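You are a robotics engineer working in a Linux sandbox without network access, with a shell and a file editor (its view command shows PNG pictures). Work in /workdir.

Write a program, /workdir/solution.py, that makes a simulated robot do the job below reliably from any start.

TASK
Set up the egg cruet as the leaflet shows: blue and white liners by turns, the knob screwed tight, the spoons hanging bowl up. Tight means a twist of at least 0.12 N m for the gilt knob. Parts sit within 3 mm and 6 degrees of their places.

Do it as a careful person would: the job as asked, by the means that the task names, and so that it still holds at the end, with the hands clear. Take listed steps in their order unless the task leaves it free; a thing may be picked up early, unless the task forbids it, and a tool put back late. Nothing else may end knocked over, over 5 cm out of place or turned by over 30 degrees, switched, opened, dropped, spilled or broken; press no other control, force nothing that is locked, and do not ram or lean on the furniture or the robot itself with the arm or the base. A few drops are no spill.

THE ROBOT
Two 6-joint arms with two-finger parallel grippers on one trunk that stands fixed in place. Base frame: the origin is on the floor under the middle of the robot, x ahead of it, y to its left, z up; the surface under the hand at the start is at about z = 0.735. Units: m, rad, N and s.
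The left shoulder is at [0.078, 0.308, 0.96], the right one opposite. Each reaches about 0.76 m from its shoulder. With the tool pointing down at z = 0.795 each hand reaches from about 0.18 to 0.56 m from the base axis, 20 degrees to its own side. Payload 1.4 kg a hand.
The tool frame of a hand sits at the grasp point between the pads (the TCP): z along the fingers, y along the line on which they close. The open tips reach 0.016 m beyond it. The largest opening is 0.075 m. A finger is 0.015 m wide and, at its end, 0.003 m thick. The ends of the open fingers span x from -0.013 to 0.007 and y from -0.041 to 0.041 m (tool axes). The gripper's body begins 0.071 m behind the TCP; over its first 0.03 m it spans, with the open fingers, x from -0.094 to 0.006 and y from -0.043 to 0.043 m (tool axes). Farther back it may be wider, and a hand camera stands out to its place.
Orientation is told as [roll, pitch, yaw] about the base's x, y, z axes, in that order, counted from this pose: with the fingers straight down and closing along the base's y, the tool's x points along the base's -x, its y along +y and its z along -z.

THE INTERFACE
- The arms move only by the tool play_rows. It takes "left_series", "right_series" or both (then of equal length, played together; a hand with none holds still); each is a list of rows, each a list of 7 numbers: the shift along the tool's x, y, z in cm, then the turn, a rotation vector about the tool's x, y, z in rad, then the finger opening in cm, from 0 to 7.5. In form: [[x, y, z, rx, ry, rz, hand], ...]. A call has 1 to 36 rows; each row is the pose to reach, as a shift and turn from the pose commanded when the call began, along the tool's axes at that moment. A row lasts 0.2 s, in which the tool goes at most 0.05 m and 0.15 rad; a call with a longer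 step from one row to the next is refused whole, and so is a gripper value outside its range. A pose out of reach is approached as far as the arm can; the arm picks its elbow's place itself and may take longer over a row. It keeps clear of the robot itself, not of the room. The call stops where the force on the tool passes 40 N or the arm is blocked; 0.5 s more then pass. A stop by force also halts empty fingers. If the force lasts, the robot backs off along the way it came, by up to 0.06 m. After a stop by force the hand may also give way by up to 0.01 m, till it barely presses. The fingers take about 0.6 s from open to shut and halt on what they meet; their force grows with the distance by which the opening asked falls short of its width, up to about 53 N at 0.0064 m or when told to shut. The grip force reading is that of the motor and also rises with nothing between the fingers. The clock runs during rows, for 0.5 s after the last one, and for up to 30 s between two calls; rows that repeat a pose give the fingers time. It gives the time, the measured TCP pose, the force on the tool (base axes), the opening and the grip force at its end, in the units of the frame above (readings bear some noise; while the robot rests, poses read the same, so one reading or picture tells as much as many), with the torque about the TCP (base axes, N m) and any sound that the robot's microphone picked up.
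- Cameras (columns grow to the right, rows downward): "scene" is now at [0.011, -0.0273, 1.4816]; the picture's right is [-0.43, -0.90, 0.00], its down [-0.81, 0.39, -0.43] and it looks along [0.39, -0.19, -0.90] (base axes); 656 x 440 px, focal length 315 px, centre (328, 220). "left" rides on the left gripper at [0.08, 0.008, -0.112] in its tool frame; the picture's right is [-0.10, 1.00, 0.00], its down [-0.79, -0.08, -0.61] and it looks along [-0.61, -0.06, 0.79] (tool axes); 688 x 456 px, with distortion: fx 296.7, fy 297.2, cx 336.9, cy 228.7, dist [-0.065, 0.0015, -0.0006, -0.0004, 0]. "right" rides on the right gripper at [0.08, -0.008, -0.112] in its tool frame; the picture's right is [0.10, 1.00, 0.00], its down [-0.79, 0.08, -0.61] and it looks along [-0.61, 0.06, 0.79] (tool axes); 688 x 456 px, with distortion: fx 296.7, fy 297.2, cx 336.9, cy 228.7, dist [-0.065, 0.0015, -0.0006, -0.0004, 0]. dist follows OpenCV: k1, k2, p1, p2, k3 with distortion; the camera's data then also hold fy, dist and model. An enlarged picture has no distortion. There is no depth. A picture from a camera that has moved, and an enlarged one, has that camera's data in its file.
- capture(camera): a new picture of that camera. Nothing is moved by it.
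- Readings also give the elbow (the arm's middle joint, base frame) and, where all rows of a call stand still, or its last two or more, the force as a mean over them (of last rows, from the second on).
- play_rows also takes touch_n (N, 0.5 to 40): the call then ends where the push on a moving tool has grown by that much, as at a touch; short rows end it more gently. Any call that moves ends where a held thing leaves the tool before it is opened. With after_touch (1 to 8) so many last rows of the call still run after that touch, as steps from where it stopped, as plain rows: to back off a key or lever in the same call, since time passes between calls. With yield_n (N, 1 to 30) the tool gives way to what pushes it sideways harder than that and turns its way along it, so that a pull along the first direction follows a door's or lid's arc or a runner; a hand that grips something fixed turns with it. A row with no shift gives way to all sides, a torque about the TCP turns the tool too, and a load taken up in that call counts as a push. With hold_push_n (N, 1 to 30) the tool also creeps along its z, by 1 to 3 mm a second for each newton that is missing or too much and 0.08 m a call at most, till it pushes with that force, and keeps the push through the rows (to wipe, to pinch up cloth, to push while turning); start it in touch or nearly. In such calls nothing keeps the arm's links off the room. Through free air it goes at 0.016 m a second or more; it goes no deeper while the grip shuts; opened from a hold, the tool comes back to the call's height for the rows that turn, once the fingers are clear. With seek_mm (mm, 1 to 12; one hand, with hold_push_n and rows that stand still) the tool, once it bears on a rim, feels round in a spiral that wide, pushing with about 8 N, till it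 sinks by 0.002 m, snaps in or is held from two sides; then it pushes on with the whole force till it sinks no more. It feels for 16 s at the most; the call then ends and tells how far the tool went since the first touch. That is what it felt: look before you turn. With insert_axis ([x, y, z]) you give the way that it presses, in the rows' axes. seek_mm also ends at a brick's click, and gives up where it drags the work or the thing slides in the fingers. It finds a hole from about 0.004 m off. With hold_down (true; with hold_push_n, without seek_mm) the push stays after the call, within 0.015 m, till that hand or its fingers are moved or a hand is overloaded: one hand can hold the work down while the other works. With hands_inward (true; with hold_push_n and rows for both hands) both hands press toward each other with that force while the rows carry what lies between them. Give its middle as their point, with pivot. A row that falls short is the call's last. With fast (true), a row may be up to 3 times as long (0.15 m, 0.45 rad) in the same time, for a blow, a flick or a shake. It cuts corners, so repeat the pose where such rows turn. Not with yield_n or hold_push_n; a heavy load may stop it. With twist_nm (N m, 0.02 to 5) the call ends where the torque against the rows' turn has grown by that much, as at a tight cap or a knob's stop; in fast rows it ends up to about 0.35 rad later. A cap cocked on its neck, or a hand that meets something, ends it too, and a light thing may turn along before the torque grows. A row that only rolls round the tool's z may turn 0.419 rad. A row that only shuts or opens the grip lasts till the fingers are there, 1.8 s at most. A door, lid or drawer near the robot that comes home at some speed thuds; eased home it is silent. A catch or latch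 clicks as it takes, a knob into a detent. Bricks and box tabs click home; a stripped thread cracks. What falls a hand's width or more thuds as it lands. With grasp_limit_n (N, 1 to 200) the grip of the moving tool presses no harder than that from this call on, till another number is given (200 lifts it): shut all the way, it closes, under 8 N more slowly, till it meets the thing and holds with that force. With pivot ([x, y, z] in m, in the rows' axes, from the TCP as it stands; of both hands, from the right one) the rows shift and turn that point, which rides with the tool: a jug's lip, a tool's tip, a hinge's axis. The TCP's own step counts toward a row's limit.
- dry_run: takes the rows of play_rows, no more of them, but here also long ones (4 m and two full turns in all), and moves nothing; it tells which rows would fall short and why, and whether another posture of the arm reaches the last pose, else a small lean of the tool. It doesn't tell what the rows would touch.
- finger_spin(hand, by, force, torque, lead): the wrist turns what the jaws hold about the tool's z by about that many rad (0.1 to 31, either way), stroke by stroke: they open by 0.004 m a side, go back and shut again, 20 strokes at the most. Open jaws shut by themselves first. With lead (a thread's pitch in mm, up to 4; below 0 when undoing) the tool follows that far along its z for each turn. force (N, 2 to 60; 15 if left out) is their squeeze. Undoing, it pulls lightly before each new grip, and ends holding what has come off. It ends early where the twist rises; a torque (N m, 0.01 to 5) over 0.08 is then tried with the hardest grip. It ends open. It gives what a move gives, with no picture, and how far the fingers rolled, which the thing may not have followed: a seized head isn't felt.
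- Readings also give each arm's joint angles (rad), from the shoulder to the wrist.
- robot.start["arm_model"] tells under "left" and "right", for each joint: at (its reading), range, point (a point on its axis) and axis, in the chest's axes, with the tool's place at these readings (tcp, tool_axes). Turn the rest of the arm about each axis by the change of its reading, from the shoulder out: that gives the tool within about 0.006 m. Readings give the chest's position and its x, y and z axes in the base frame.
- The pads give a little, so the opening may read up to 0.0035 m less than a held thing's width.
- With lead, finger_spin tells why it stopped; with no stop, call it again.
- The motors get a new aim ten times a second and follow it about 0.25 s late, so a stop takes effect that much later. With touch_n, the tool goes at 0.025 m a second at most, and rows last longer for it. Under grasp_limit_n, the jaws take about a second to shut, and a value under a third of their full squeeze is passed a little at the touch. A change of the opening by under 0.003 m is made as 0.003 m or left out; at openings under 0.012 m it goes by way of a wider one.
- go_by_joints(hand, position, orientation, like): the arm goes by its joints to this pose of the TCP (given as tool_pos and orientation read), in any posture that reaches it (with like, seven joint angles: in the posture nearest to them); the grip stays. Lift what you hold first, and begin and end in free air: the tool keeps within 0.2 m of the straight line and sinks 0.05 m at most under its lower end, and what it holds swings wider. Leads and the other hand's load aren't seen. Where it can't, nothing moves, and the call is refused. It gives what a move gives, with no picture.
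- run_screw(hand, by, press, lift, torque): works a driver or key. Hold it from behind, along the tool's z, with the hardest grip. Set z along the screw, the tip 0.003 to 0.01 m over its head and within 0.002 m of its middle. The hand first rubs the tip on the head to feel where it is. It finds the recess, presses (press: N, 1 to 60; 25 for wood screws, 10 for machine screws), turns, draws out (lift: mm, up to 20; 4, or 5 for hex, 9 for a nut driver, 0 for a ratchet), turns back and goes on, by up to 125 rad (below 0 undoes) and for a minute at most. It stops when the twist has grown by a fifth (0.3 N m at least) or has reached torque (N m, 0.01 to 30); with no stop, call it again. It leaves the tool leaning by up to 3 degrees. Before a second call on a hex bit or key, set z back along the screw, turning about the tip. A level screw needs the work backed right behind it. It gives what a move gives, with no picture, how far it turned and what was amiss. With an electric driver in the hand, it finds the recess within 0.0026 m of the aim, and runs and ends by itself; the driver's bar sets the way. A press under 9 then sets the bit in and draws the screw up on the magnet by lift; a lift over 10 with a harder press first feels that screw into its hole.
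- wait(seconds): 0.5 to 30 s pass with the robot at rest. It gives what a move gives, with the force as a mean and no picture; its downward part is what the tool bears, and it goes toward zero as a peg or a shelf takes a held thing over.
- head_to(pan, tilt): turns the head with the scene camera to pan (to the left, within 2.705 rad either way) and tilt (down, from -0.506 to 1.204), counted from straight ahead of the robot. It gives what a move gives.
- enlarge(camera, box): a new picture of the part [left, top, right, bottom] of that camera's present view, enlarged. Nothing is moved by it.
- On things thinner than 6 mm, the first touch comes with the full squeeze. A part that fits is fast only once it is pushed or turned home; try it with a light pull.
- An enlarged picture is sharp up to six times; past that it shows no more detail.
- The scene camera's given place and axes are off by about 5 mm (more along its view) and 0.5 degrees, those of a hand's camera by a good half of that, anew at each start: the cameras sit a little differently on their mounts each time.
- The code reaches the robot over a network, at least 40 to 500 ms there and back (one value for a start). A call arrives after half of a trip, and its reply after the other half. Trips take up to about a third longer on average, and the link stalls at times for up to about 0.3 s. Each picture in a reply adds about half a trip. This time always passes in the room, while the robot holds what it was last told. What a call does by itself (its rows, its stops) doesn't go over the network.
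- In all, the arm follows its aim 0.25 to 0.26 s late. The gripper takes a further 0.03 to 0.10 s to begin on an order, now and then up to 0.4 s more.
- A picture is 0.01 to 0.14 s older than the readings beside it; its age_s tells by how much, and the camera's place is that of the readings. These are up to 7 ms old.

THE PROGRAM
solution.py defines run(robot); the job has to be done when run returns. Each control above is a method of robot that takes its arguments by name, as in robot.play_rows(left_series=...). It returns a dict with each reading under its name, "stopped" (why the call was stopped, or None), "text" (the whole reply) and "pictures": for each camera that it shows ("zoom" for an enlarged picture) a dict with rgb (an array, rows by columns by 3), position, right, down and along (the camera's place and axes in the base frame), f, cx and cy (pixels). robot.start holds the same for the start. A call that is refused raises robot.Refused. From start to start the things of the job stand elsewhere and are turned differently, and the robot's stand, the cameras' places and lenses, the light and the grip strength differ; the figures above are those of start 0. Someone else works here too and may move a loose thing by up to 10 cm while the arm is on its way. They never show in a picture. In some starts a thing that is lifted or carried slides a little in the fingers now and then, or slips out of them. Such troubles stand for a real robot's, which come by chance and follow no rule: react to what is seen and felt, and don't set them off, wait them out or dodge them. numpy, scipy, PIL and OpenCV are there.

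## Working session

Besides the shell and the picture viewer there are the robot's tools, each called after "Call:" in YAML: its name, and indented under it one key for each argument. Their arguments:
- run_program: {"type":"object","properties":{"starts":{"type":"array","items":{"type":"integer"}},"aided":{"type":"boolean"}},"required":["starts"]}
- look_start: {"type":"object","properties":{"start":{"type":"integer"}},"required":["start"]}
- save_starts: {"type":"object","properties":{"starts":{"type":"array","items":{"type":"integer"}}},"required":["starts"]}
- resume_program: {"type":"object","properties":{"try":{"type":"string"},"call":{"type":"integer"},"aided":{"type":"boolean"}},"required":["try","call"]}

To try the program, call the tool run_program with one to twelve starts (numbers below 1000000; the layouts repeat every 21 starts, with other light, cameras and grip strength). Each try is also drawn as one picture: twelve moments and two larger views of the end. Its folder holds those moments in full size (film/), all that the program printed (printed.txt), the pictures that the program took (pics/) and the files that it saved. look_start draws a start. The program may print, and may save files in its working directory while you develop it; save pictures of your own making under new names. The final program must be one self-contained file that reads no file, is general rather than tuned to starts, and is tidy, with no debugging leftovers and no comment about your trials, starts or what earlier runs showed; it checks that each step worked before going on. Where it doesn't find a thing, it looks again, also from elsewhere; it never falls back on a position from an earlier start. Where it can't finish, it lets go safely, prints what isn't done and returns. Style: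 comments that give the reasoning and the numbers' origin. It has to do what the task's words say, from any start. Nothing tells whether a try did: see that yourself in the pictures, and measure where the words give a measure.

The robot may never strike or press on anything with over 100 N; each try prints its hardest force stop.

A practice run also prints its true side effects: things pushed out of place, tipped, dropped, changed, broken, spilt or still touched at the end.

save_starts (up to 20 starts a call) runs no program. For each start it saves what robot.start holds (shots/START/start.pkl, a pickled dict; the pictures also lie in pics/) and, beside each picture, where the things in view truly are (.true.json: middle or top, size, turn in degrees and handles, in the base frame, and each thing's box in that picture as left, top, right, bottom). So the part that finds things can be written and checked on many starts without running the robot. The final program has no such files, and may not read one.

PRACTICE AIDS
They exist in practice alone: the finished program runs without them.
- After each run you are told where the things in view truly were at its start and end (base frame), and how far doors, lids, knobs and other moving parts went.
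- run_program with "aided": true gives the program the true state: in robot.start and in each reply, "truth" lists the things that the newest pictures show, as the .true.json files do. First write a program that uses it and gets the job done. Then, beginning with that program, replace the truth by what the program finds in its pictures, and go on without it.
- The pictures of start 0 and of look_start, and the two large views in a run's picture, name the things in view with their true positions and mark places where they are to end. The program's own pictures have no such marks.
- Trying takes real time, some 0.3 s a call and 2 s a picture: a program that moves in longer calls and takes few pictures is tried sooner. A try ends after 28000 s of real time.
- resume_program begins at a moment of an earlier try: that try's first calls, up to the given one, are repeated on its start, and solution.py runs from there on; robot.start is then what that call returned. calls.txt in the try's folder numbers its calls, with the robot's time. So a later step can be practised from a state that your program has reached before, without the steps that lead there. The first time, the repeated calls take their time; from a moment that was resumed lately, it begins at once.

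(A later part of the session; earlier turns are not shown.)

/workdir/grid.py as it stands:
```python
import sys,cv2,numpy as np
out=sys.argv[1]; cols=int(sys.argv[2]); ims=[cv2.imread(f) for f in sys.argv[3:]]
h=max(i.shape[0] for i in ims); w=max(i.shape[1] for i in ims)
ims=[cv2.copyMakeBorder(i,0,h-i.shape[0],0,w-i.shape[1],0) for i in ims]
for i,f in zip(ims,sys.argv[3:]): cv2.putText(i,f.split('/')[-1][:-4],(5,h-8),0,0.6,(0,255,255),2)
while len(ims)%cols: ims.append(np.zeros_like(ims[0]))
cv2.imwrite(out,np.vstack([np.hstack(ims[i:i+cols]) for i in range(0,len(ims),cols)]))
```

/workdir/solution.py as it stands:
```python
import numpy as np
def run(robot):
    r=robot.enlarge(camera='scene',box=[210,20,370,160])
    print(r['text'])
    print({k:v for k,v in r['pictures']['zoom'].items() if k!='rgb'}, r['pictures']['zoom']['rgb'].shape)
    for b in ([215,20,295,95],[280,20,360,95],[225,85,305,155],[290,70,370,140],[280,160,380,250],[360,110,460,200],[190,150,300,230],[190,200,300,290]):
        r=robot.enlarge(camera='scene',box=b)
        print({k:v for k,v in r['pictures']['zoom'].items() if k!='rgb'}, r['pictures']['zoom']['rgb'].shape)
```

View /workdir/pics/a.png

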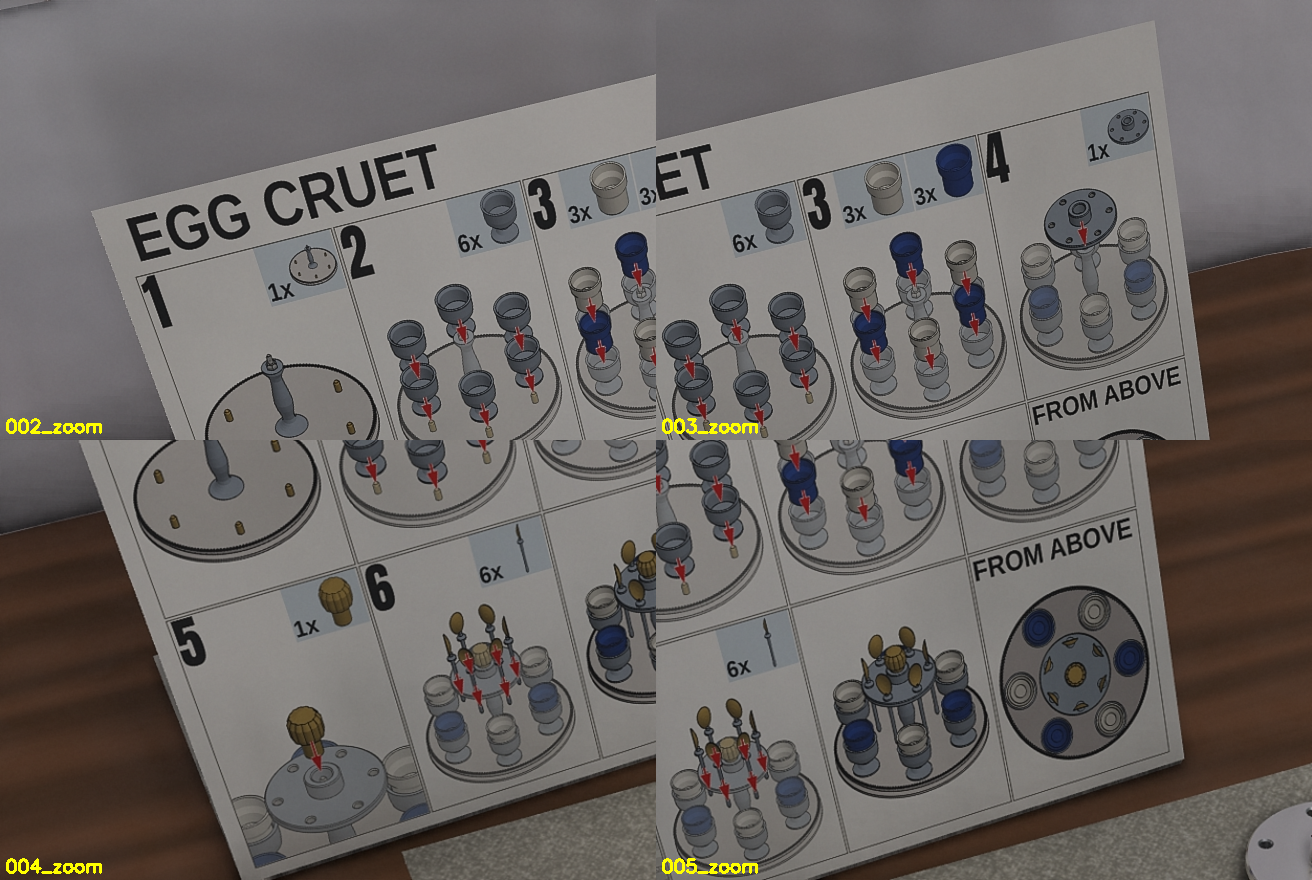

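View /workdir/pics/b.png

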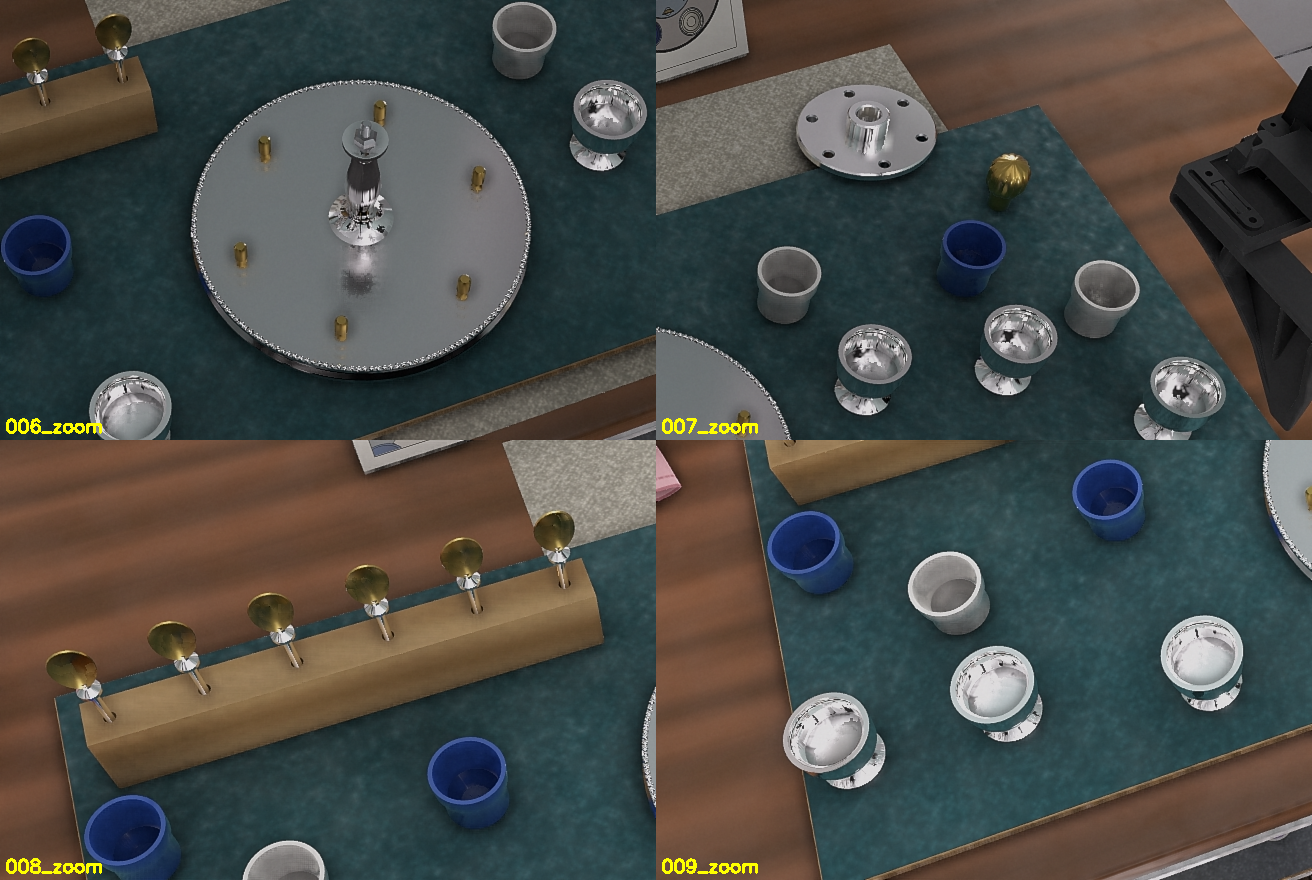

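```bash
cd /workdir; cat > kin.py <<'E'
import numpy as np, pickle
from scipy.spatial.transform import Rotation as Rot
R0=np.diag([-1.,1.,-1.])
def rv(v): return Rot.from_rotvec(v).as_matrix()
def rpy2R(o): return Rot.from_euler('xyz',o).as_matrix()@R0
class Arm:
    def __init__(s,start,side):
        m=start['arm_model'][side]; s.idx=[0,1,3,4,5,6]
        s.at=np.array(m['at'])[s.idx]; s.rng=np.array(m['range'])[s.idx]
        C=np.array(start['chest axes']).T; c=np.array(start['chest position'])
        s.pt=np.array(m['point'])[s.idx]@C.T+c; s.ax=np.array(m['axis'])[s.idx]@C.T
        s.ax/=np.linalg.norm(s.ax,axis=1)[:,None]
        s.tcp=C@np.array(m['tcp'])+c; s.R=C@np.array(m['tool_axes']).T
    def fk(s,q,full=False):
        R=np.eye(3); t=np.zeros(3); P=[];A=[]
        for i in range(6):
            P.append(R@s.pt[i]+t); A.append(R@s.ax[i])
            Ri=rv(s.ax[i]*(q[i]-s.at[i])); t=t+R@(s.pt[i]-Ri@s.pt[i]); R=R@Ri
        p=R@s.tcp+t
        return (p,R@s.R,np.array(P),np.array(A)) if full else (p,R@s.R)
    def ik(s,p,R,q0=None,it=60):
        q=(s.at if q0 is None else q0).copy()
        for _ in range(it):
            pp,RR,P,A=s.fk(q,True)
            e=np.r_[p-pp,0.2*Rot.from_matrix(R@RR.T).as_rotvec()]
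            if np.linalg.norm(e)<1e-5: break
            J=np.vstack([np.cross(A,pp-P).T,0.2*A.T])
            d=J.T@np.linalg.solve(J@J.T+1e-4*np.eye(6),e)
            q=np.clip(q+d*min(1,0.4/abs(d).max()),s.rng[:,0],s.rng[:,1])
        return q,np.linalg.norm(e)
if __name__=='__main__':
    np.set_printoptions(precision=4,suppress=True,linewidth=160)
    d=pickle.load(open('shots/0/start.pkl','rb'))
    for side in ('right','left'):
        a=Arm(d,side)
        p,R,P,A=a.fk(np.array([0,0,np.pi/2,np.pi/2,np.pi/2,0]),True); print(side,p,R,P,A,sep='\n')
    a=Arm(d,'right')
    for z in (0.77,0.80,0.85,0.9,0.95,1.0):
        row=[]
        for pitch in (-20,0,10,20,30,45,60,75,90):
            ok=[]
            for r in np.arange(0.1,0.8,0.01):
                q,e=a.ik(np.array([0.06+r,-0.3,z]),rpy2R([0,-np.radians(pitch),0]))
                if e<1e-3: ok.append(r)
            row.append('%d:%.2f-%.2f'%(pitch,min(ok),max(ok)) if ok else '-')
        print(z,row)
    for s in range(20):
        import json
        T=[t for c in ('scene','right','left') for t in json.load(open(f'shots/{s}/pics/000_{c}.true.json'))['things']]
        sp=min((t['centre'] for t in T if t['name']=='egg spoon'),key=lambda c:c[1])
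        d=pickle.load(open(f'shots/{s}/start.pkl','rb'))
        print(s,sp,d['left_tool_pos'],d['right_tool_pos'],d['left_orientation'],d['right_orientation'],d['head pan, tilt'],d['pictures']['scene']['f'],sorted({(t['name'][:10],t['tilt']) for t in T if t['tilt']>1}))
E
python3 kin.py
```

```text
right
[ 0.281  -0.3     1.0436]
[[-1.      0.0001  0.    ]
 [ 0.0002  1.      0.    ]
 [-0.      0.     -1.    ]]
[[ 0.06   -0.3     0.919 ]
 [ 0.08   -0.3     0.9599]
 [ 0.0801 -0.3     1.2239]
 [ 0.325  -0.2999  1.2839]
 [ 0.3645 -0.3001  1.2099]
 [ 0.325  -0.3     1.1746]]
[[ 0.      0.      1.    ]
 [ 0.0001  1.      0.    ]
 [ 0.0001  1.     -0.    ]
 [ 0.0001  1.     -0.    ]
 [-1.      0.0001  0.    ]
 [ 0.      0.     -1.    ]]
left
[0.2811 0.3    1.0436]
[[-1.     -0.0002 -0.    ]
 [-0.0002  1.     -0.    ]
 [-0.     -0.     -1.    ]]
[[0.06   0.3    0.919 ]
 [0.08   0.3    0.9599]
 [0.08   0.3    1.2239]
 [0.325  0.3    1.2838]
 [0.3645 0.3001 1.2099]
 [0.325  0.3    1.1746]]
[[ 0.      0.     -1.    ]
 [-0.0001  1.      0.    ]
 [-0.0001  1.     -0.    ]
 [-0.0001  1.      0.    ]
 [ 1.      0.0001 -0.    ]
 [ 0.      0.      1.    ]]
0.77 ['-20:0.10-0.40', '0:0.10-0.49', '10:0.10-0.53', '20:0.13-0.57', '30:0.18-0.61', '45:0.25-0.67', '60:0.30-0.72', '75:0.45-0.75', '90:0.58-0.75']
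0.8 ['-20:0.10-0.39', '0:0.10-0.48', '10:0.10-0.52', '20:0.10-0.57', '30:0.15-0.61', '45:0.24-0.67', '60:0.30-0.72', '75:0.42-0.75', '90:0.56-0.76']
0.85 ['-20:0.10-0.37', '0:0.10-0.47', '10:0.10-0.51', '20:0.10-0.56', '30:0.10-0.60', '45:0.14-0.66', '60:0.28-0.72', '75:0.34-0.75', '90:0.53-0.77']
0.9 ['-20:0.10-0.33', '0:0.10-0.45', '10:0.10-0.50', '20:0.10-0.54', '30:0.10-0.59', '45:0.11-0.65', '60:0.18-0.71', '75:0.32-0.75', '90:0.47-0.77']
0.95 ['-20:0.10-0.26', '0:0.10-0.41', '10:0.10-0.47', '20:0.10-0.52', '30:0.10-0.57', '45:0.10-0.63', '60:0.16-0.70', '75:0.22-0.74', '90:0.34-0.77']
1.0 ['-', '0:0.10-0.35', '10:0.10-0.43', '20:0.10-0.49', '30:0.10-0.54', '45:0.10-0.61', '60:0.11-0.68', '75:0.19-0.73', '90:0.24-0.77']
0 [0.499, -0.093, 0.798] [0.2856, 0.4265, 0.9618] [0.3445, -0.192, 0.9643] [0.012, -0.002, 0.002] [0.003, 0.004, 0.0] [-0.447, 1.121] 315.2 [('silver egg', 14)]
1 [0.549, 0.107, 0.798] [0.3278, 0.259, 0.964] [0.2629, -0.0714, 1.0183] [0.002, 0.002, 0.002] [0.004, 0.004, 0.0] [-0.009, 0.972] 265.2 [('silver egg', 14)]
2 [0.549, -0.043, 0.798] [0.2764, 0.4414, 0.9865] [0.2892, -0.166, 1.015] [0.014, -0.002, 0.002] [0.007, 0.0, -0.002] [-0.115, 0.895] 265.0 []
3 [0.499, 0.057, 0.798] [0.3369, 0.2929, 0.9648] [0.2664, -0.0672, 1.01] [0.003, 0.002, -0.005] [0.005, -0.007, 0.002] [0.002, 1.086] 248.4 [('silver egg', 16)]
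4 [0.549, -0.093, 0.798] [0.2823, 0.4295, 1.0048] [0.2348, -0.4919, 0.9629] [0.009, 0.001, 0.0] [-0.007, 0.005, 0.0] [-0.365, 1.072] 280.7 [('spoon ring', 7)]
5 [0.549, -0.043, 0.798] [0.3506, 0.1809, 0.9638] [0.2686, -0.4528, 0.9619] [0.012, 0.01, 0.0] [-0.009, 0.005, -0.002] [-0.276, 1.079] 340.3 []
6 [0.499, 0.057, 0.798] [0.3386, 0.2449, 0.9638] [0.2666, -0.063, 0.9648] [-0.005, 0.002, 0.002] [0.009, -0.007, 0.0] [-0.021, 1.087] 340.2 []
7 [0.549, -0.043, 0.798] [0.3112, 0.1224, 0.9641] [0.2951, -0.1557, 1.0098] [0.005, 0.0, 0.002] [0.006, 0.0, 0.0] [-0.162, 1.049] 277.2 [('spoon ring', 7)]
8 [0.499, 0.057, 0.798] [0.3206, 0.2275, 0.9636] [0.2642, -0.0674, 1.0181] [-0.003, 0.011, 0.0] [0.0, 0.0, 0.0] [0.026, 1.094] 293.0 []
9 [0.499, 0.057, 0.798] [0.3494, 0.1836, 0.9643] [0.2645, -0.0675, 0.9638] [0.002, -0.002, -0.002] [-0.005, 0.002, 0.002] [0.04, 1.098] 251.9 []
10 [0.549, 0.057, 0.798] [0.2887, 0.168, 1.0032] [0.2619, -0.0741, 1.0126] [-0.006, 0.0, 0.002] [0.004, 0.003, 0.002] [0.058, 1.038] 252.1 []
11 [0.549, 0.007, 0.798] [0.2488, 0.473, 1.0248] [0.3103, -0.1208, 0.9643] [0.01, -0.003, 0.0] [0.004, 0.001, 0.0] [-0.335, 1.089] 291.2 [('spoon ring', 9)]
12 [0.449, -0.043, 0.798] [0.3102, 0.1239, 0.9644] [0.3399, -0.2005, 0.9644] [0.005, 0.002, 0.002] [0.003, 0.002, 0.0] [-0.18, 1.115] 287.6 [('spoon ring', 6)]
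13 [0.549, 0.057, 0.798] [0.3587, 0.2299, 0.9644] [0.3218, -0.088, 0.9638] [-0.005, 0.002, 0.002] [0.002, 0.001, 0.0] [-0.127, 1.089] 326.3 []
14 [0.599, 0.007, 0.798] [0.2477, 0.4791, 0.9634] [0.2734, -0.4438, 0.9621] [0.012, -0.002, 0.0] [-0.01, 0.0, 0.002] [0.005, 1.058] 248.1 []
15 [0.549, 0.057, 0.798] [0.3381, 0.2013, 0.9645] [0.2656, -0.0621, 0.964] [-0.003, 0.006, -0.003] [-0.003, 0.002, 0.002] [-0.126, 1.061] 289.2 []
16 [0.549, -0.043, 0.798] [0.3064, 0.1311, 0.9645] [0.305, -0.1354, 1.0128] [-0.003, 0.002, -0.002] [0.007, -0.002, 0.0] [-0.195, 1.061] 316.1 [('silver egg', 15)]
17 [0.499, 0.107, 0.798] [0.3211, 0.2302, 0.9646] [0.2712, -0.027, 0.9635] [0.002, 0.0, 0.001] [-0.01, 0.002, 0.002] [-0.12, 0.96] 253.9 [('silver egg', 14)]
18 [0.499, 0.107, 0.798] [0.3031, 0.2534, 1.0123] [0.3031, -0.3897, 0.9612] [0.004, 0.0, 0.0] [-0.01, 0.002, -0.002] [0.061, 1.072] 339.0 []
19 [0.549, 0.107, 0.798] [0.3018, 0.2562, 0.9644] [0.2723, -0.0228, 0.9637] [0.009, 0.0, 0.002] [0.0, -0.002, 0.002] [-0.195, 1.044] 259.6 [('silver egg', 20), ('spoon ring', 7)]
```

View /workdir/runs/003_start4/film.png

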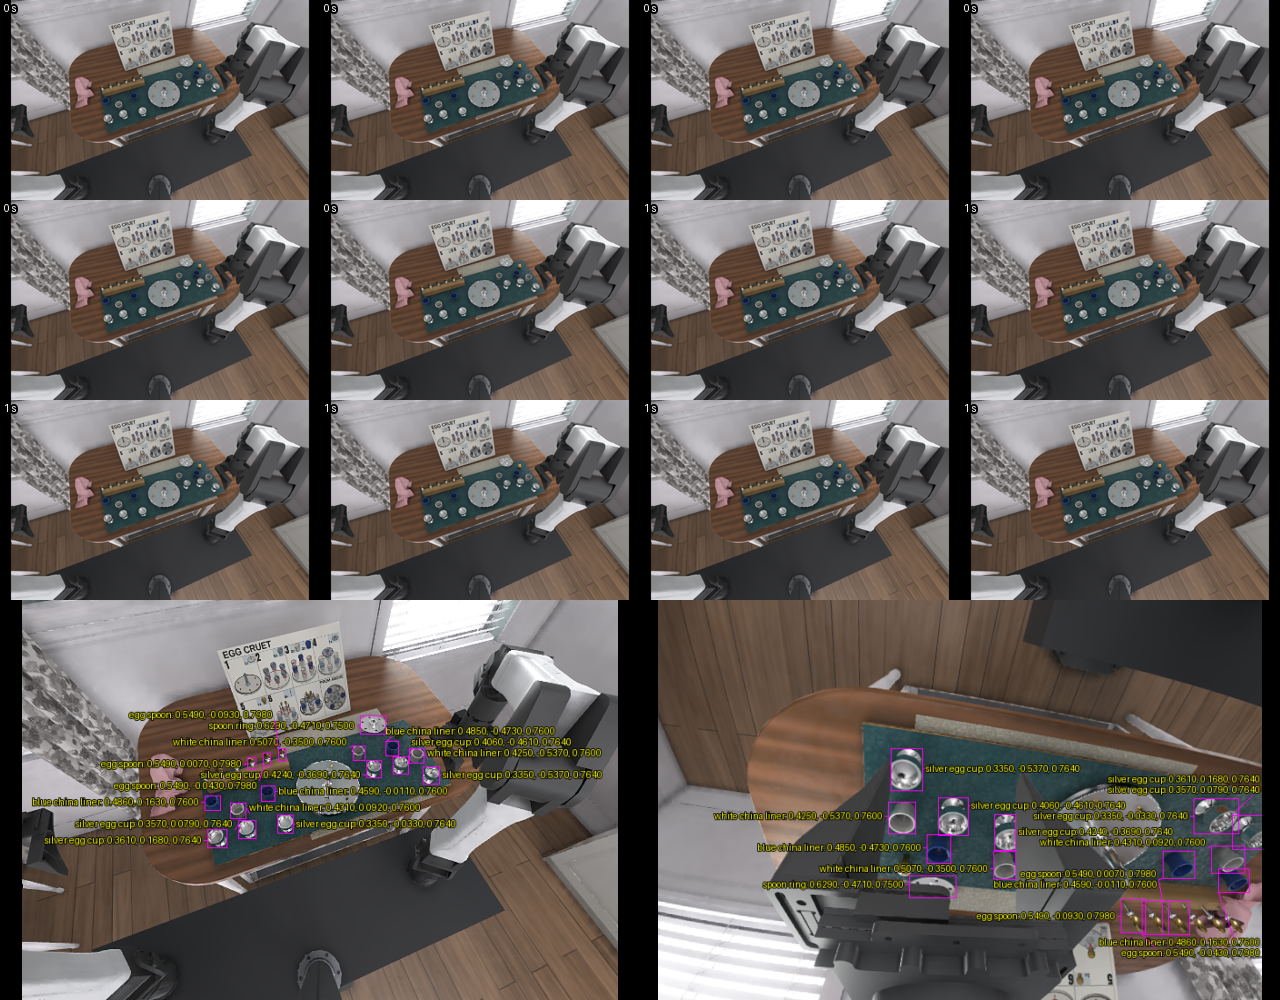

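```bash
cd /workdir; cat > base.py <<'E'
import numpy as np, time, pickle, cv2
from scipy.spatial.transform import Rotation as Rot
np.set_printoptions(precision=4,suppress=True,linewidth=160)
R0=np.diag([-1.,1.,-1.])
def rv(v): return Rot.from_rotvec(v).as_matrix()
def lg(R): return Rot.from_matrix(R).as_rotvec()
def rpy2R(o): return Rot.from_euler('xyz',o).as_matrix()@R0
def ori(yaw,pitch,roll=0): return rpy2R(np.radians([roll,-pitch,yaw]))
class B:
    def __init__(s,robot):
        s.r=robot; s.last=robot.start; s.cmd={h:s.pose(h) for h in('left','right')}; s.g={'left':7.5,'right':7.5}
    def pose(s,h): return np.array(s.last[h+'_tool_pos']),rpy2R(s.last[h+'_orientation'])
    def move(s,h,p,R=None,g=None,step=0.03,hold=0,quiet=False,**kw):
        p0,Ra=s.cmd[h]; R=Ra if R is None else R; p=np.array(p,float)
        if g is not None: s.g[h]=g
        d=Ra.T@(p-p0); w=lg(Ra.T@R)
        n=int(max(1,np.ceil(np.linalg.norm(d)/step),np.ceil(np.linalg.norm(w)/0.12)))
        rows=[[*(d*100*k/n),*(w*k/n),s.g[h]] for k in range(1,n+1)]
        rows+=[rows[-1]]*hold
        t=time.time()
        s.last=s.r.play_rows(**{h+'_series':[[float(x) for x in r] for r in rows]},**kw)
        s.cmd[h]=(p,R); pm,Rm=s.pose(h)
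        if not quiet: print('move',h,p,'n',n,'err mm',(pm-p)*1000,'deg',np.degrees(lg(Rm@R.T)),'F',s.last[h+'_force'],'stop',s.last['stopped'],'t',s.last['time_s'],'wall %.1f'%(time.time()-t),list(s.last.get('pictures',{})))
        return s.last
    def zoom(s,h,P,size,cam=None):
        c=cam or s.r.capture(camera=h)['pictures'][h]
        d=np.array(P)-c['position']; z=d@c['along']; u=c['cx']+c['f']*(d@c['right'])/z; v=c['cy']+c['f']*(d@c['down'])/z
        w=c['f']*size/z/2; H,W=c['rgb'].shape[:2]
        b=[int(max(0,u-w*1.5)),int(max(0,v-w)),int(min(W,u+w*1.5)),int(min(H,v+w))]
        t=time.time(); r=s.r.enlarge(camera=h,box=b); print('zoom',b,'wall %.1f'%(time.time()-t)); return r
E
cat base.py > solution.py; cat >> solution.py <<'E'
def run(robot):
    b=B(robot); h='right'
    r=b.move(h,[0.42,-0.22,0.95],ori(0,0)); print(r['text'])
    c=robot.capture(camera=h)['pictures'][h]
    b.zoom(h,[0.41,-0.215,0.86],0.08,c)
    b.zoom(h,[0.41,-0.215,0.77],0.2,c)
    robot.enlarge(camera='scene',box=[260,100,420,260])
    b.move(h,[0.55,-0.28,0.98],ori(0,30))
    c=robot.capture(camera=h)['pictures'][h]
    b.zoom(h,[0.75,-0.33,0.8],0.12,c)
    b.zoom(h,[0.75,-0.25,0.8],0.12,c)
    b.move(h,[0.57,-0.47,0.84],ori(-20,20))
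    c=robot.capture(camera=h)['pictures'][h]
    b.zoom(h,[0.629,-0.471,0.75],0.08,c)
    b.zoom(h,[0.54,-0.53,0.76],0.08,c)
    b.move(h,[0.45,-0.35,0.95],ori(20,20))
    b.move(h,[0.5,-0.08,0.93],ori(20,30))
    b.move(h,[0.53,-0.08,0.89],ori(20,30))
    c=robot.capture(camera=h)['pictures'][h]
    b.zoom(h,[0.549,-0.093,0.82],0.08,c)
    for d in ([.001,0,0],[.001,0,0],[.001,0,0],[.001,0,0],[-.001,0,0],[-.001,0,0],[-.001,0,0],[-.001,0,0],[0,.002,0],[0,.002,0],[0,.002,0],[0,-.002,0],[0,-.002,0],[0,-.002,0],[0,0,.002],[0,0,.002],[0,0,.002],[0,0,-.002],[0,0,-.002],[0,0,-.002]):
        b.move(h,b.cmd[h][0]+d)
    r=robot.wait(seconds=2); print(r['text'])
E
```

```text
(no output)
```

Call:
run_program:
  starts: [4]
  aided: true

```text
start 4: the program ran to its end; ended at 30 s after 39 calls; force stops 0; side effects: none; picture: runs/004_start4/film.png
truly, at the start (base frame, m): silver egg cup middle [0.335, -0.033, 0.764], turned -90.0 degrees; blue china liner middle [0.459, -0.011, 0.76], turned 91.0 degrees; silver egg cup middle [0.424, -0.369, 0.764], turned -65.0 degrees; white china liner middle [0.431, 0.092, 0.76], turned 55.0 degrees; silver egg cup middle [0.357, 0.079, 0.764], turned 155.0 degrees; blue china liner middle [0.486, 0.163, 0.76], turned -5.0 degrees; silver egg cup middle [0.406, -0.461, 0.764], turned 129.0 degrees; white china liner middle [0.507, -0.35, 0.76], turned 147.0 degrees; silver egg cup middle [0.361, 0.168, 0.764], turned -31.0 degrees; blue china liner middle [0.485, -0.473, 0.76], turned 127.0 degrees; silver egg cup middle [0.335, -0.537, 0.764], turned -90.0 degrees; white china liner middle [0.425, -0.537, 0.76], turned -90.0 degrees; spoon ring middle [0.629, -0.471, 0.75], turned 22.0 degrees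; egg spoon middle [0.549, -0.093, 0.798], turned -90.0 degrees; egg spoon middle [0.549, -0.043, 0.798], turned -90.0 degrees; egg spoon middle [0.549, 0.007, 0.798], turned -90.0 degrees
truly, at the end (base frame, m): silver egg cup middle [0.335, -0.033, 0.764], turned -90.0 degrees; blue china liner middle [0.459, -0.011, 0.76], turned 91.0 degrees; white china liner middle [0.431, 0.092, 0.76], turned 55.0 degrees; silver egg cup middle [0.357, 0.079, 0.764], turned 155.0 degrees; blue china liner middle [0.486, 0.163, 0.76], turned -5.0 degrees; white china liner middle [0.507, -0.35, 0.76], turned 147.0 degrees; silver egg cup middle [0.361, 0.168, 0.764], turned -31.0 degrees; silver egg cup middle [0.335, -0.537, 0.764], turned -90.0 degrees; white china liner middle [0.425, -0.537, 0.76], turned -90.0 degrees; spoon ring middle [0.629, -0.471, 0.75], turned 22.0 degrees; egg spoon middle [0.549, -0.093, 0.798], turned -90.0 degrees; egg spoon middle [0.549, -0.043, 0.798], turned -90.0 degrees; egg spoon middle [0.549, 0.007, 0.798], turned -90.0 degrees; egg spoon middle [0.549, 0.057, 0.798], turned -90.0 degrees; egg spoon middle [0.549, 0.107, 0.798], turned -90.0 degrees; egg spoon middle [0.549, 0.157, 0.798], turned -90.0 degrees
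l 0.3 []
move right [ 0.53  -0.078  0.89 ] n 1 err mm [-2.2 -1.3 -3.4] deg [-0.1135  0.6048 -0.0616] F [0.2, 0.4, -0.1] stop None t 19.5 wall 0.2 []
move right [ 0.53  -0.076  0.89 ] n 1 err mm [-0.2 -1.   0.4] deg [ 0.1554  0.1538 -0.0039] F [-1.5, -1.0, 0.0] stop None t 20.3 wall 0.2 []
move right [ 0.53  -0.074  0.89 ] n 1 err mm [ 0.  -1.6  0.8] deg [ 0.2217  0.1167 -0.0898] F [-6.5, -3.5, -1.5] stop None t 21.0 wall 0.2 []
move right [ 0.53  -0.076  0.89 ] n 1 err mm [0.4 0.2 1.2] deg [ 0.28   -0.0449 -0.0321] F [-1.4, -1.0, 0.7] stop None t 21.8 wall 0.2 []
move right [ 0.53  -0.078  0.89 ] n 1 err mm [0.5 0.7 0.7] deg [ 0.1088  0.1368 -0.0898] F [1.2, 0.2, 0.2] stop None t 22.5 wall 0.2 []
move right [ 0.53 -0.08  0.89] n 1 err mm [-0.8  1.  -1.7] deg [-0.0548  0.4432 -0.1187] F [-0.2, -0.1, -1.0] stop None t 23.3 wall 0.3 []
move right [ 0.53  -0.08   0.892] n 1 err mm [-1.   1.  -3.1] deg [-0.1135  0.6048 -0.0616] F [-1.5, 0.1, -0.3] stop None t 24.0 wall 0.3 []
move right [ 0.53  -0.08   0.894] n 1 err mm [-1.4  0.2 -4.4] deg [-0.133   0.6587 -0.0616] F [-1.0, -0.4, -0.6] stop None t 24.8 wall 0.2 []
move right [ 0.53  -0.08   0.896] n 1 err mm [-1.3  0.8 -3.7] deg [-0.1135  0.6048 -0.0616] F [-4.2, -2.0, -1.9] stop None t 25.5 wall 0.2 []
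move right [ 0.53  -0.08   0.894] n 1 err mm [-0.7  0.9 -1.5] deg [-0.0355  0.3893 -0.0614] F [1.6, 1.0, -0.6] stop None t 26.3 wall 0.2 []
move right [ 0.53  -0.08   0.892] n 1 err mm [-0.3  1.   0.3] deg [-0.016   0.3355 -0.0613] F [0.9, 0.5, 1.3] stop None t 27.0 wall 0.2 []
move right [ 0.53 -0.08  0.89] n 1 err mm [-0.5  1.1  0.2] deg [-0.0355  0.3893 -0.0614] F [0.6, 0.0, 0.0] stop None t 27.8 wall 0.2 []
time_s: 30.3
left_tool_pos: [0.2824, 0.4295, 1.0048]
left_orientation: [0.011, 0.001, 0.0]
left_force: [0.6, -0.4, 0.7]
left_mean force: [0.03, -0.12, 0.01]
left_torque: [-0.02, -0.01, -0.01]
left_grip_width: 0.0751
left_grasp_force: 0.0
left_joint angles: [-0.447, 0.093, 0.0, 1.63, 1.417, 1.58, -0.447]
left_elbow: [0.0999, 0.319, 1.223]
right_tool_pos: [0.5295, -0.0789, 0.8902]
right_orientation: [0.002, -0.517, 0.347]
right_force: [0.5, 0.1, -0.1]
right_mean force: [0.64, 0.57, 0.43]
right_torque: [-0.01, 0.03, -0.01]
right_grip_width: 0.0751
right_grasp_force: 0.1
right_joint angles: [0.449, 0.698, 0.0, 1.278, 0.651, 1.618, 0.089]
right_elbow: [0.231, -0.218, 1.1621]
chest position: [0.0001, -0.0001, 0.96]
chest axes: [[1.0, 0.0, 0.0], [0.0, 1.0, 0.0], [0.0, 0.0, 1.0]]
head pan, tilt: [-0.365, 1.072]
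```

```bash
cd /workdir; head -60 runs/004_start4/printed.txt; ls runs/004_start4/pics | grep png; cd runs/004_start4/pics; python3 ../../../grid.py /workdir/pics/a.png 2 $(ls *.png | grep -v 000 | head -4); python3 ../../../grid.py /workdir/pics/b.png 2 $(ls *.png | grep -v 000 | tail -n +5 | head -4);python3 ../../../grid.py /workdir/pics/c.png 2 $(ls *.png | grep -v 000 | tail -n +9 | head -4)
```

```text
move right [ 0.42 -0.22  0.95] n 11 err mm [ 1.6 -0.5  2.3] deg [ 0.4011 -0.0004 -0.1146] F [-4.8, -1.2, -2.2] stop None t 2.8 wall 0.8 []
time_s: 2.8
left_tool_pos: [0.2824, 0.4295, 1.0048]
left_orientation: [0.009, 0.001, 0.0]
left_force: [0.4, 0.0, -0.1]
left_torque: [0.0, -0.03, 0.0]
left_grip_width: 0.0751
left_grasp_force: 0.0
left_joint angles: [-0.447, 0.093, 0.0, 1.63, 1.417, 1.58, -0.447]
left_elbow: [0.0999, 0.319, 1.223]
right_tool_pos: [0.4216, -0.2205, 0.9523]
right_orientation: [0.007, 0.0, -0.002]
right_force: [-4.8, -1.2, -2.2]
right_torque: [0.04, -0.08, 0.04]
right_grip_width: 0.0751
right_grasp_force: 0.0
right_joint angles: [0.19, 0.565, 0.0, 1.208, 1.367, 1.564, 0.192]
right_elbow: [0.2181, -0.2687, 1.1828]
right joints allow a turn about the tool's z of: [1.92, -2.269]
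chest position: [0.0001, -0.0001, 0.96]
chest axes: [[1.0, 0.0, 0.0], [0.0, 1.0, 0.0], [0.0, 0.0, 1.0]]
head pan, tilt: [-0.365, 1.072]
zoom [259, 68, 433, 185] wall 0.5
zoom [181, 0, 505, 201] wall 0.5
move right [ 0.55 -0.28  0.98] n 5 err mm [-0.6  1.6 -1.4] deg [0.0995 0.4927 0.0569] F [-4.6, 0.0, -2.2] stop None t 4.6 wall 0.4 []
zoom [222, 109, 359, 201] wall 0.5
zoom [284, 115, 419, 206] wall 0.4
move right [ 0.57 -0.47  0.84] n 8 err mm [-2.2 -0.7 -1.9] deg [-0.0378 -0.1042  0.1184] F [-9.2, 2.7, 0.2] stop None t 7.0 wall 0.6 []
zoom [285, 118, 436, 219] wall 0.5
zoom [126, 22, 335, 161] wall 0.4
move right [ 0.45 -0.35  0.95] n 7 err mm [ 1.3  0.2 -2.1] deg [-0.1921  0.0566 -0.4635] F [3.7, -2.7, -0.7] stop None t 9.2 wall 0.5 []
move right [ 0.5  -0.08  0.93] n 10 err mm [ 1.3 -0.6  1.1] deg [ 0.1088  0.1369 -0.0325] F [-5.3, -2.7, -0.6] stop None t 11.7 wall 0.6 []
move right [ 0.53 -0.08  0.89] n 2 err mm [-0.9 -1.3  1.6] deg [-0.0624  0.3186 -0.2044] F [-6.2, -3.2, 0.1] stop None t 12.7 wall 0.3 []
zoom [211, 51, 411, 185] wall 0.5
move right [ 0.531 -0.08   0.89 ] n 1 err mm [-0.6 -0.5  2.2] deg [ 0.0622  0.1199 -0.1757] F [-1.8, -1.3, -0.5] stop None t 13.6 wall 0.2 []
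move right [ 0.532 -0.08   0.89 ] n 1 err mm [0.  0.2 1.9] deg [ 0.1011  0.0122 -0.1183] F [-1.9, -0.7, -0.4] stop None t 14.3 wall 0.2 []
move right [ 0.533 -0.08   0.89 ] n 1 err mm [-0.9  0.3  1.7] deg [ 0.1011  0.0122 -0.1183] F [-2.3, 0.7, -0.3] stop None t 15.1 wall 0.2 []
move right [ 0.534 -0.08   0.89 ] n 1 err mm [-0.7  0.5  1.4] deg [ 0.1011  0.0122 -0.1183] F [-0.6, -1.3, -0.1] stop None t 15.8 wall 0.2 []
move right [ 0.533 -0.08   0.89 ] n 1 err mm [-0.2  1.7  1.4] deg [0.1011 0.0123 0.0535] F [-2.8, -0.9, -0.5] stop None t 16.5 wall 0.2 []
move right [ 0.532 -0.08   0.89 ] n 1 err mm [0.8 0.3 0.7] deg [ 0.0622  0.1199 -0.1757] F [0.6, 1.4, 0.2] stop None t 17.3 wall 0.2 []
move right [ 0.531 -0.08   0.89 ] n 1 err mm [-1.2  0.5 -1.6] deg [-0.1489  0.4091 -0.0038] F [6.8, 3.8, 0.4] stop None t 18.0 wall 0.2 []
move right [ 0.53 -0.08  0.89] n 1 err mm [-1.4 -0.5 -3.1] deg [-0.2077  0.5706 -0.0038] F [3.0, 1.9, 0.2] stop None t 18.8 wall 0.3 []
move right [ 0.53  -0.078  0.89 ] n 1 err mm [-2.2 -1.3 -3.4] deg [-0.1135  0.6048 -0.0616] F [0.2, 0.4, -0.1] stop None t 19.5 wall 0.2 []
move right [ 0.53  -0.076  0.89 ] n 1 err mm [-0.2 -1.   0.4] deg [ 0.1554  0.1538 -0.0039] F [-1.5, -1.0, 0.0] stop None t 20.3 wall 0.2 []
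move right [ 0.53  -0.074  0.89 ] n 1 err mm [ 0.  -1.6  0.8] deg [ 0.2217  0.1167 -0.0898] F [-6.5, -3.5, -1.5] stop None t 21.0 wall 0.2 []
move right [ 0.53  -0.076  0.89 ] n 1 err mm [0.4 0.2 1.2] deg [ 0.28   -0.0449 -0.0321] F [-1.4, -1.0, 0.7] stop None t 21.8 wall 0.2 []
move right [ 0.53  -0.078  0.89 ] n 1 err mm [0.5 0.7 0.7] deg [ 0.1088  0.1368 -0.0898] F [1.2, 0.2, 0.2] stop None t 22.5 wall 0.2 []
move right [ 0.53 -0.08  0.89] n 1 err mm [-0.8  1.  -1.7] deg [-0.0548  0.4432 -0.1187] F [-0.2, -0.1, -1.0] stop None t 23.3 wall 0.3 []
move right [ 0.53  -0.08   0.892] n 1 err mm [-1.   1.  -3.1] deg [-0.1135  0.6048 -0.0616] F [-1.5, 0.1, -0.3] stop None t 24.0 wall 0.3 []
move right [ 0.53  -0.08   0.894] n 1 err mm [-1.4  0.2 -4.4] deg [-0.133   0.6587 -0.0616] F [-1.0, -0.4, -0.6] stop None t 24.8 wall 0.2 []
move right [ 0.53  -0.08   0.896] n 1 err mm [-1.3  0.8 -3.7] deg [-0.1135  0.6048 -0.0616] F [-4.2, -2.0, -1.9] stop None t 25.5 wall 0.2 []
move right [ 0.53  -0.08   0.894] n 1 err mm [-0.7  0.9 -1.5] deg [-0.0355  0.3893 -0.0614] F [1.6, 1.0, -0.6] stop None t 26.3 wall 0.2 []
move right [ 0.53  -0.08   0.892] n 1 err mm [-0.3  1.   0.3] deg [-0.016   0.3355 -0.0613] F [0.9, 0.5, 1.3] stop None t 27.0 wall 0.2 []
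move right [ 0.53 -0.08  0.89] n 1 err mm [-0.5  1.1  0.2] deg [-0.0355  0.3893 -0.0614] F [0.6, 0.0, 0.0] stop None t 27.8 wall 0.2 []
time_s: 30.3
left_tool_pos: [0.2824, 0.4295, 1.0048]
left_orientation: [0.011, 0.001, 0.0]
left_force: [0.6, -0.4, 0.7]
left_mean force: [0.03, -0.12, 0.01]
left_torque: [-0.02, -0.01, -0.01]
000_left.png
000_right.png
000_scene.png
002_right.png
003_zoom.png
004_zoom.png
005_zoom.png
007_right.png
008_zoom.png
009_zoom.png
012_right.png
013_zoom.png
014_zoom.png
019_right.png
020_zoom.png
```

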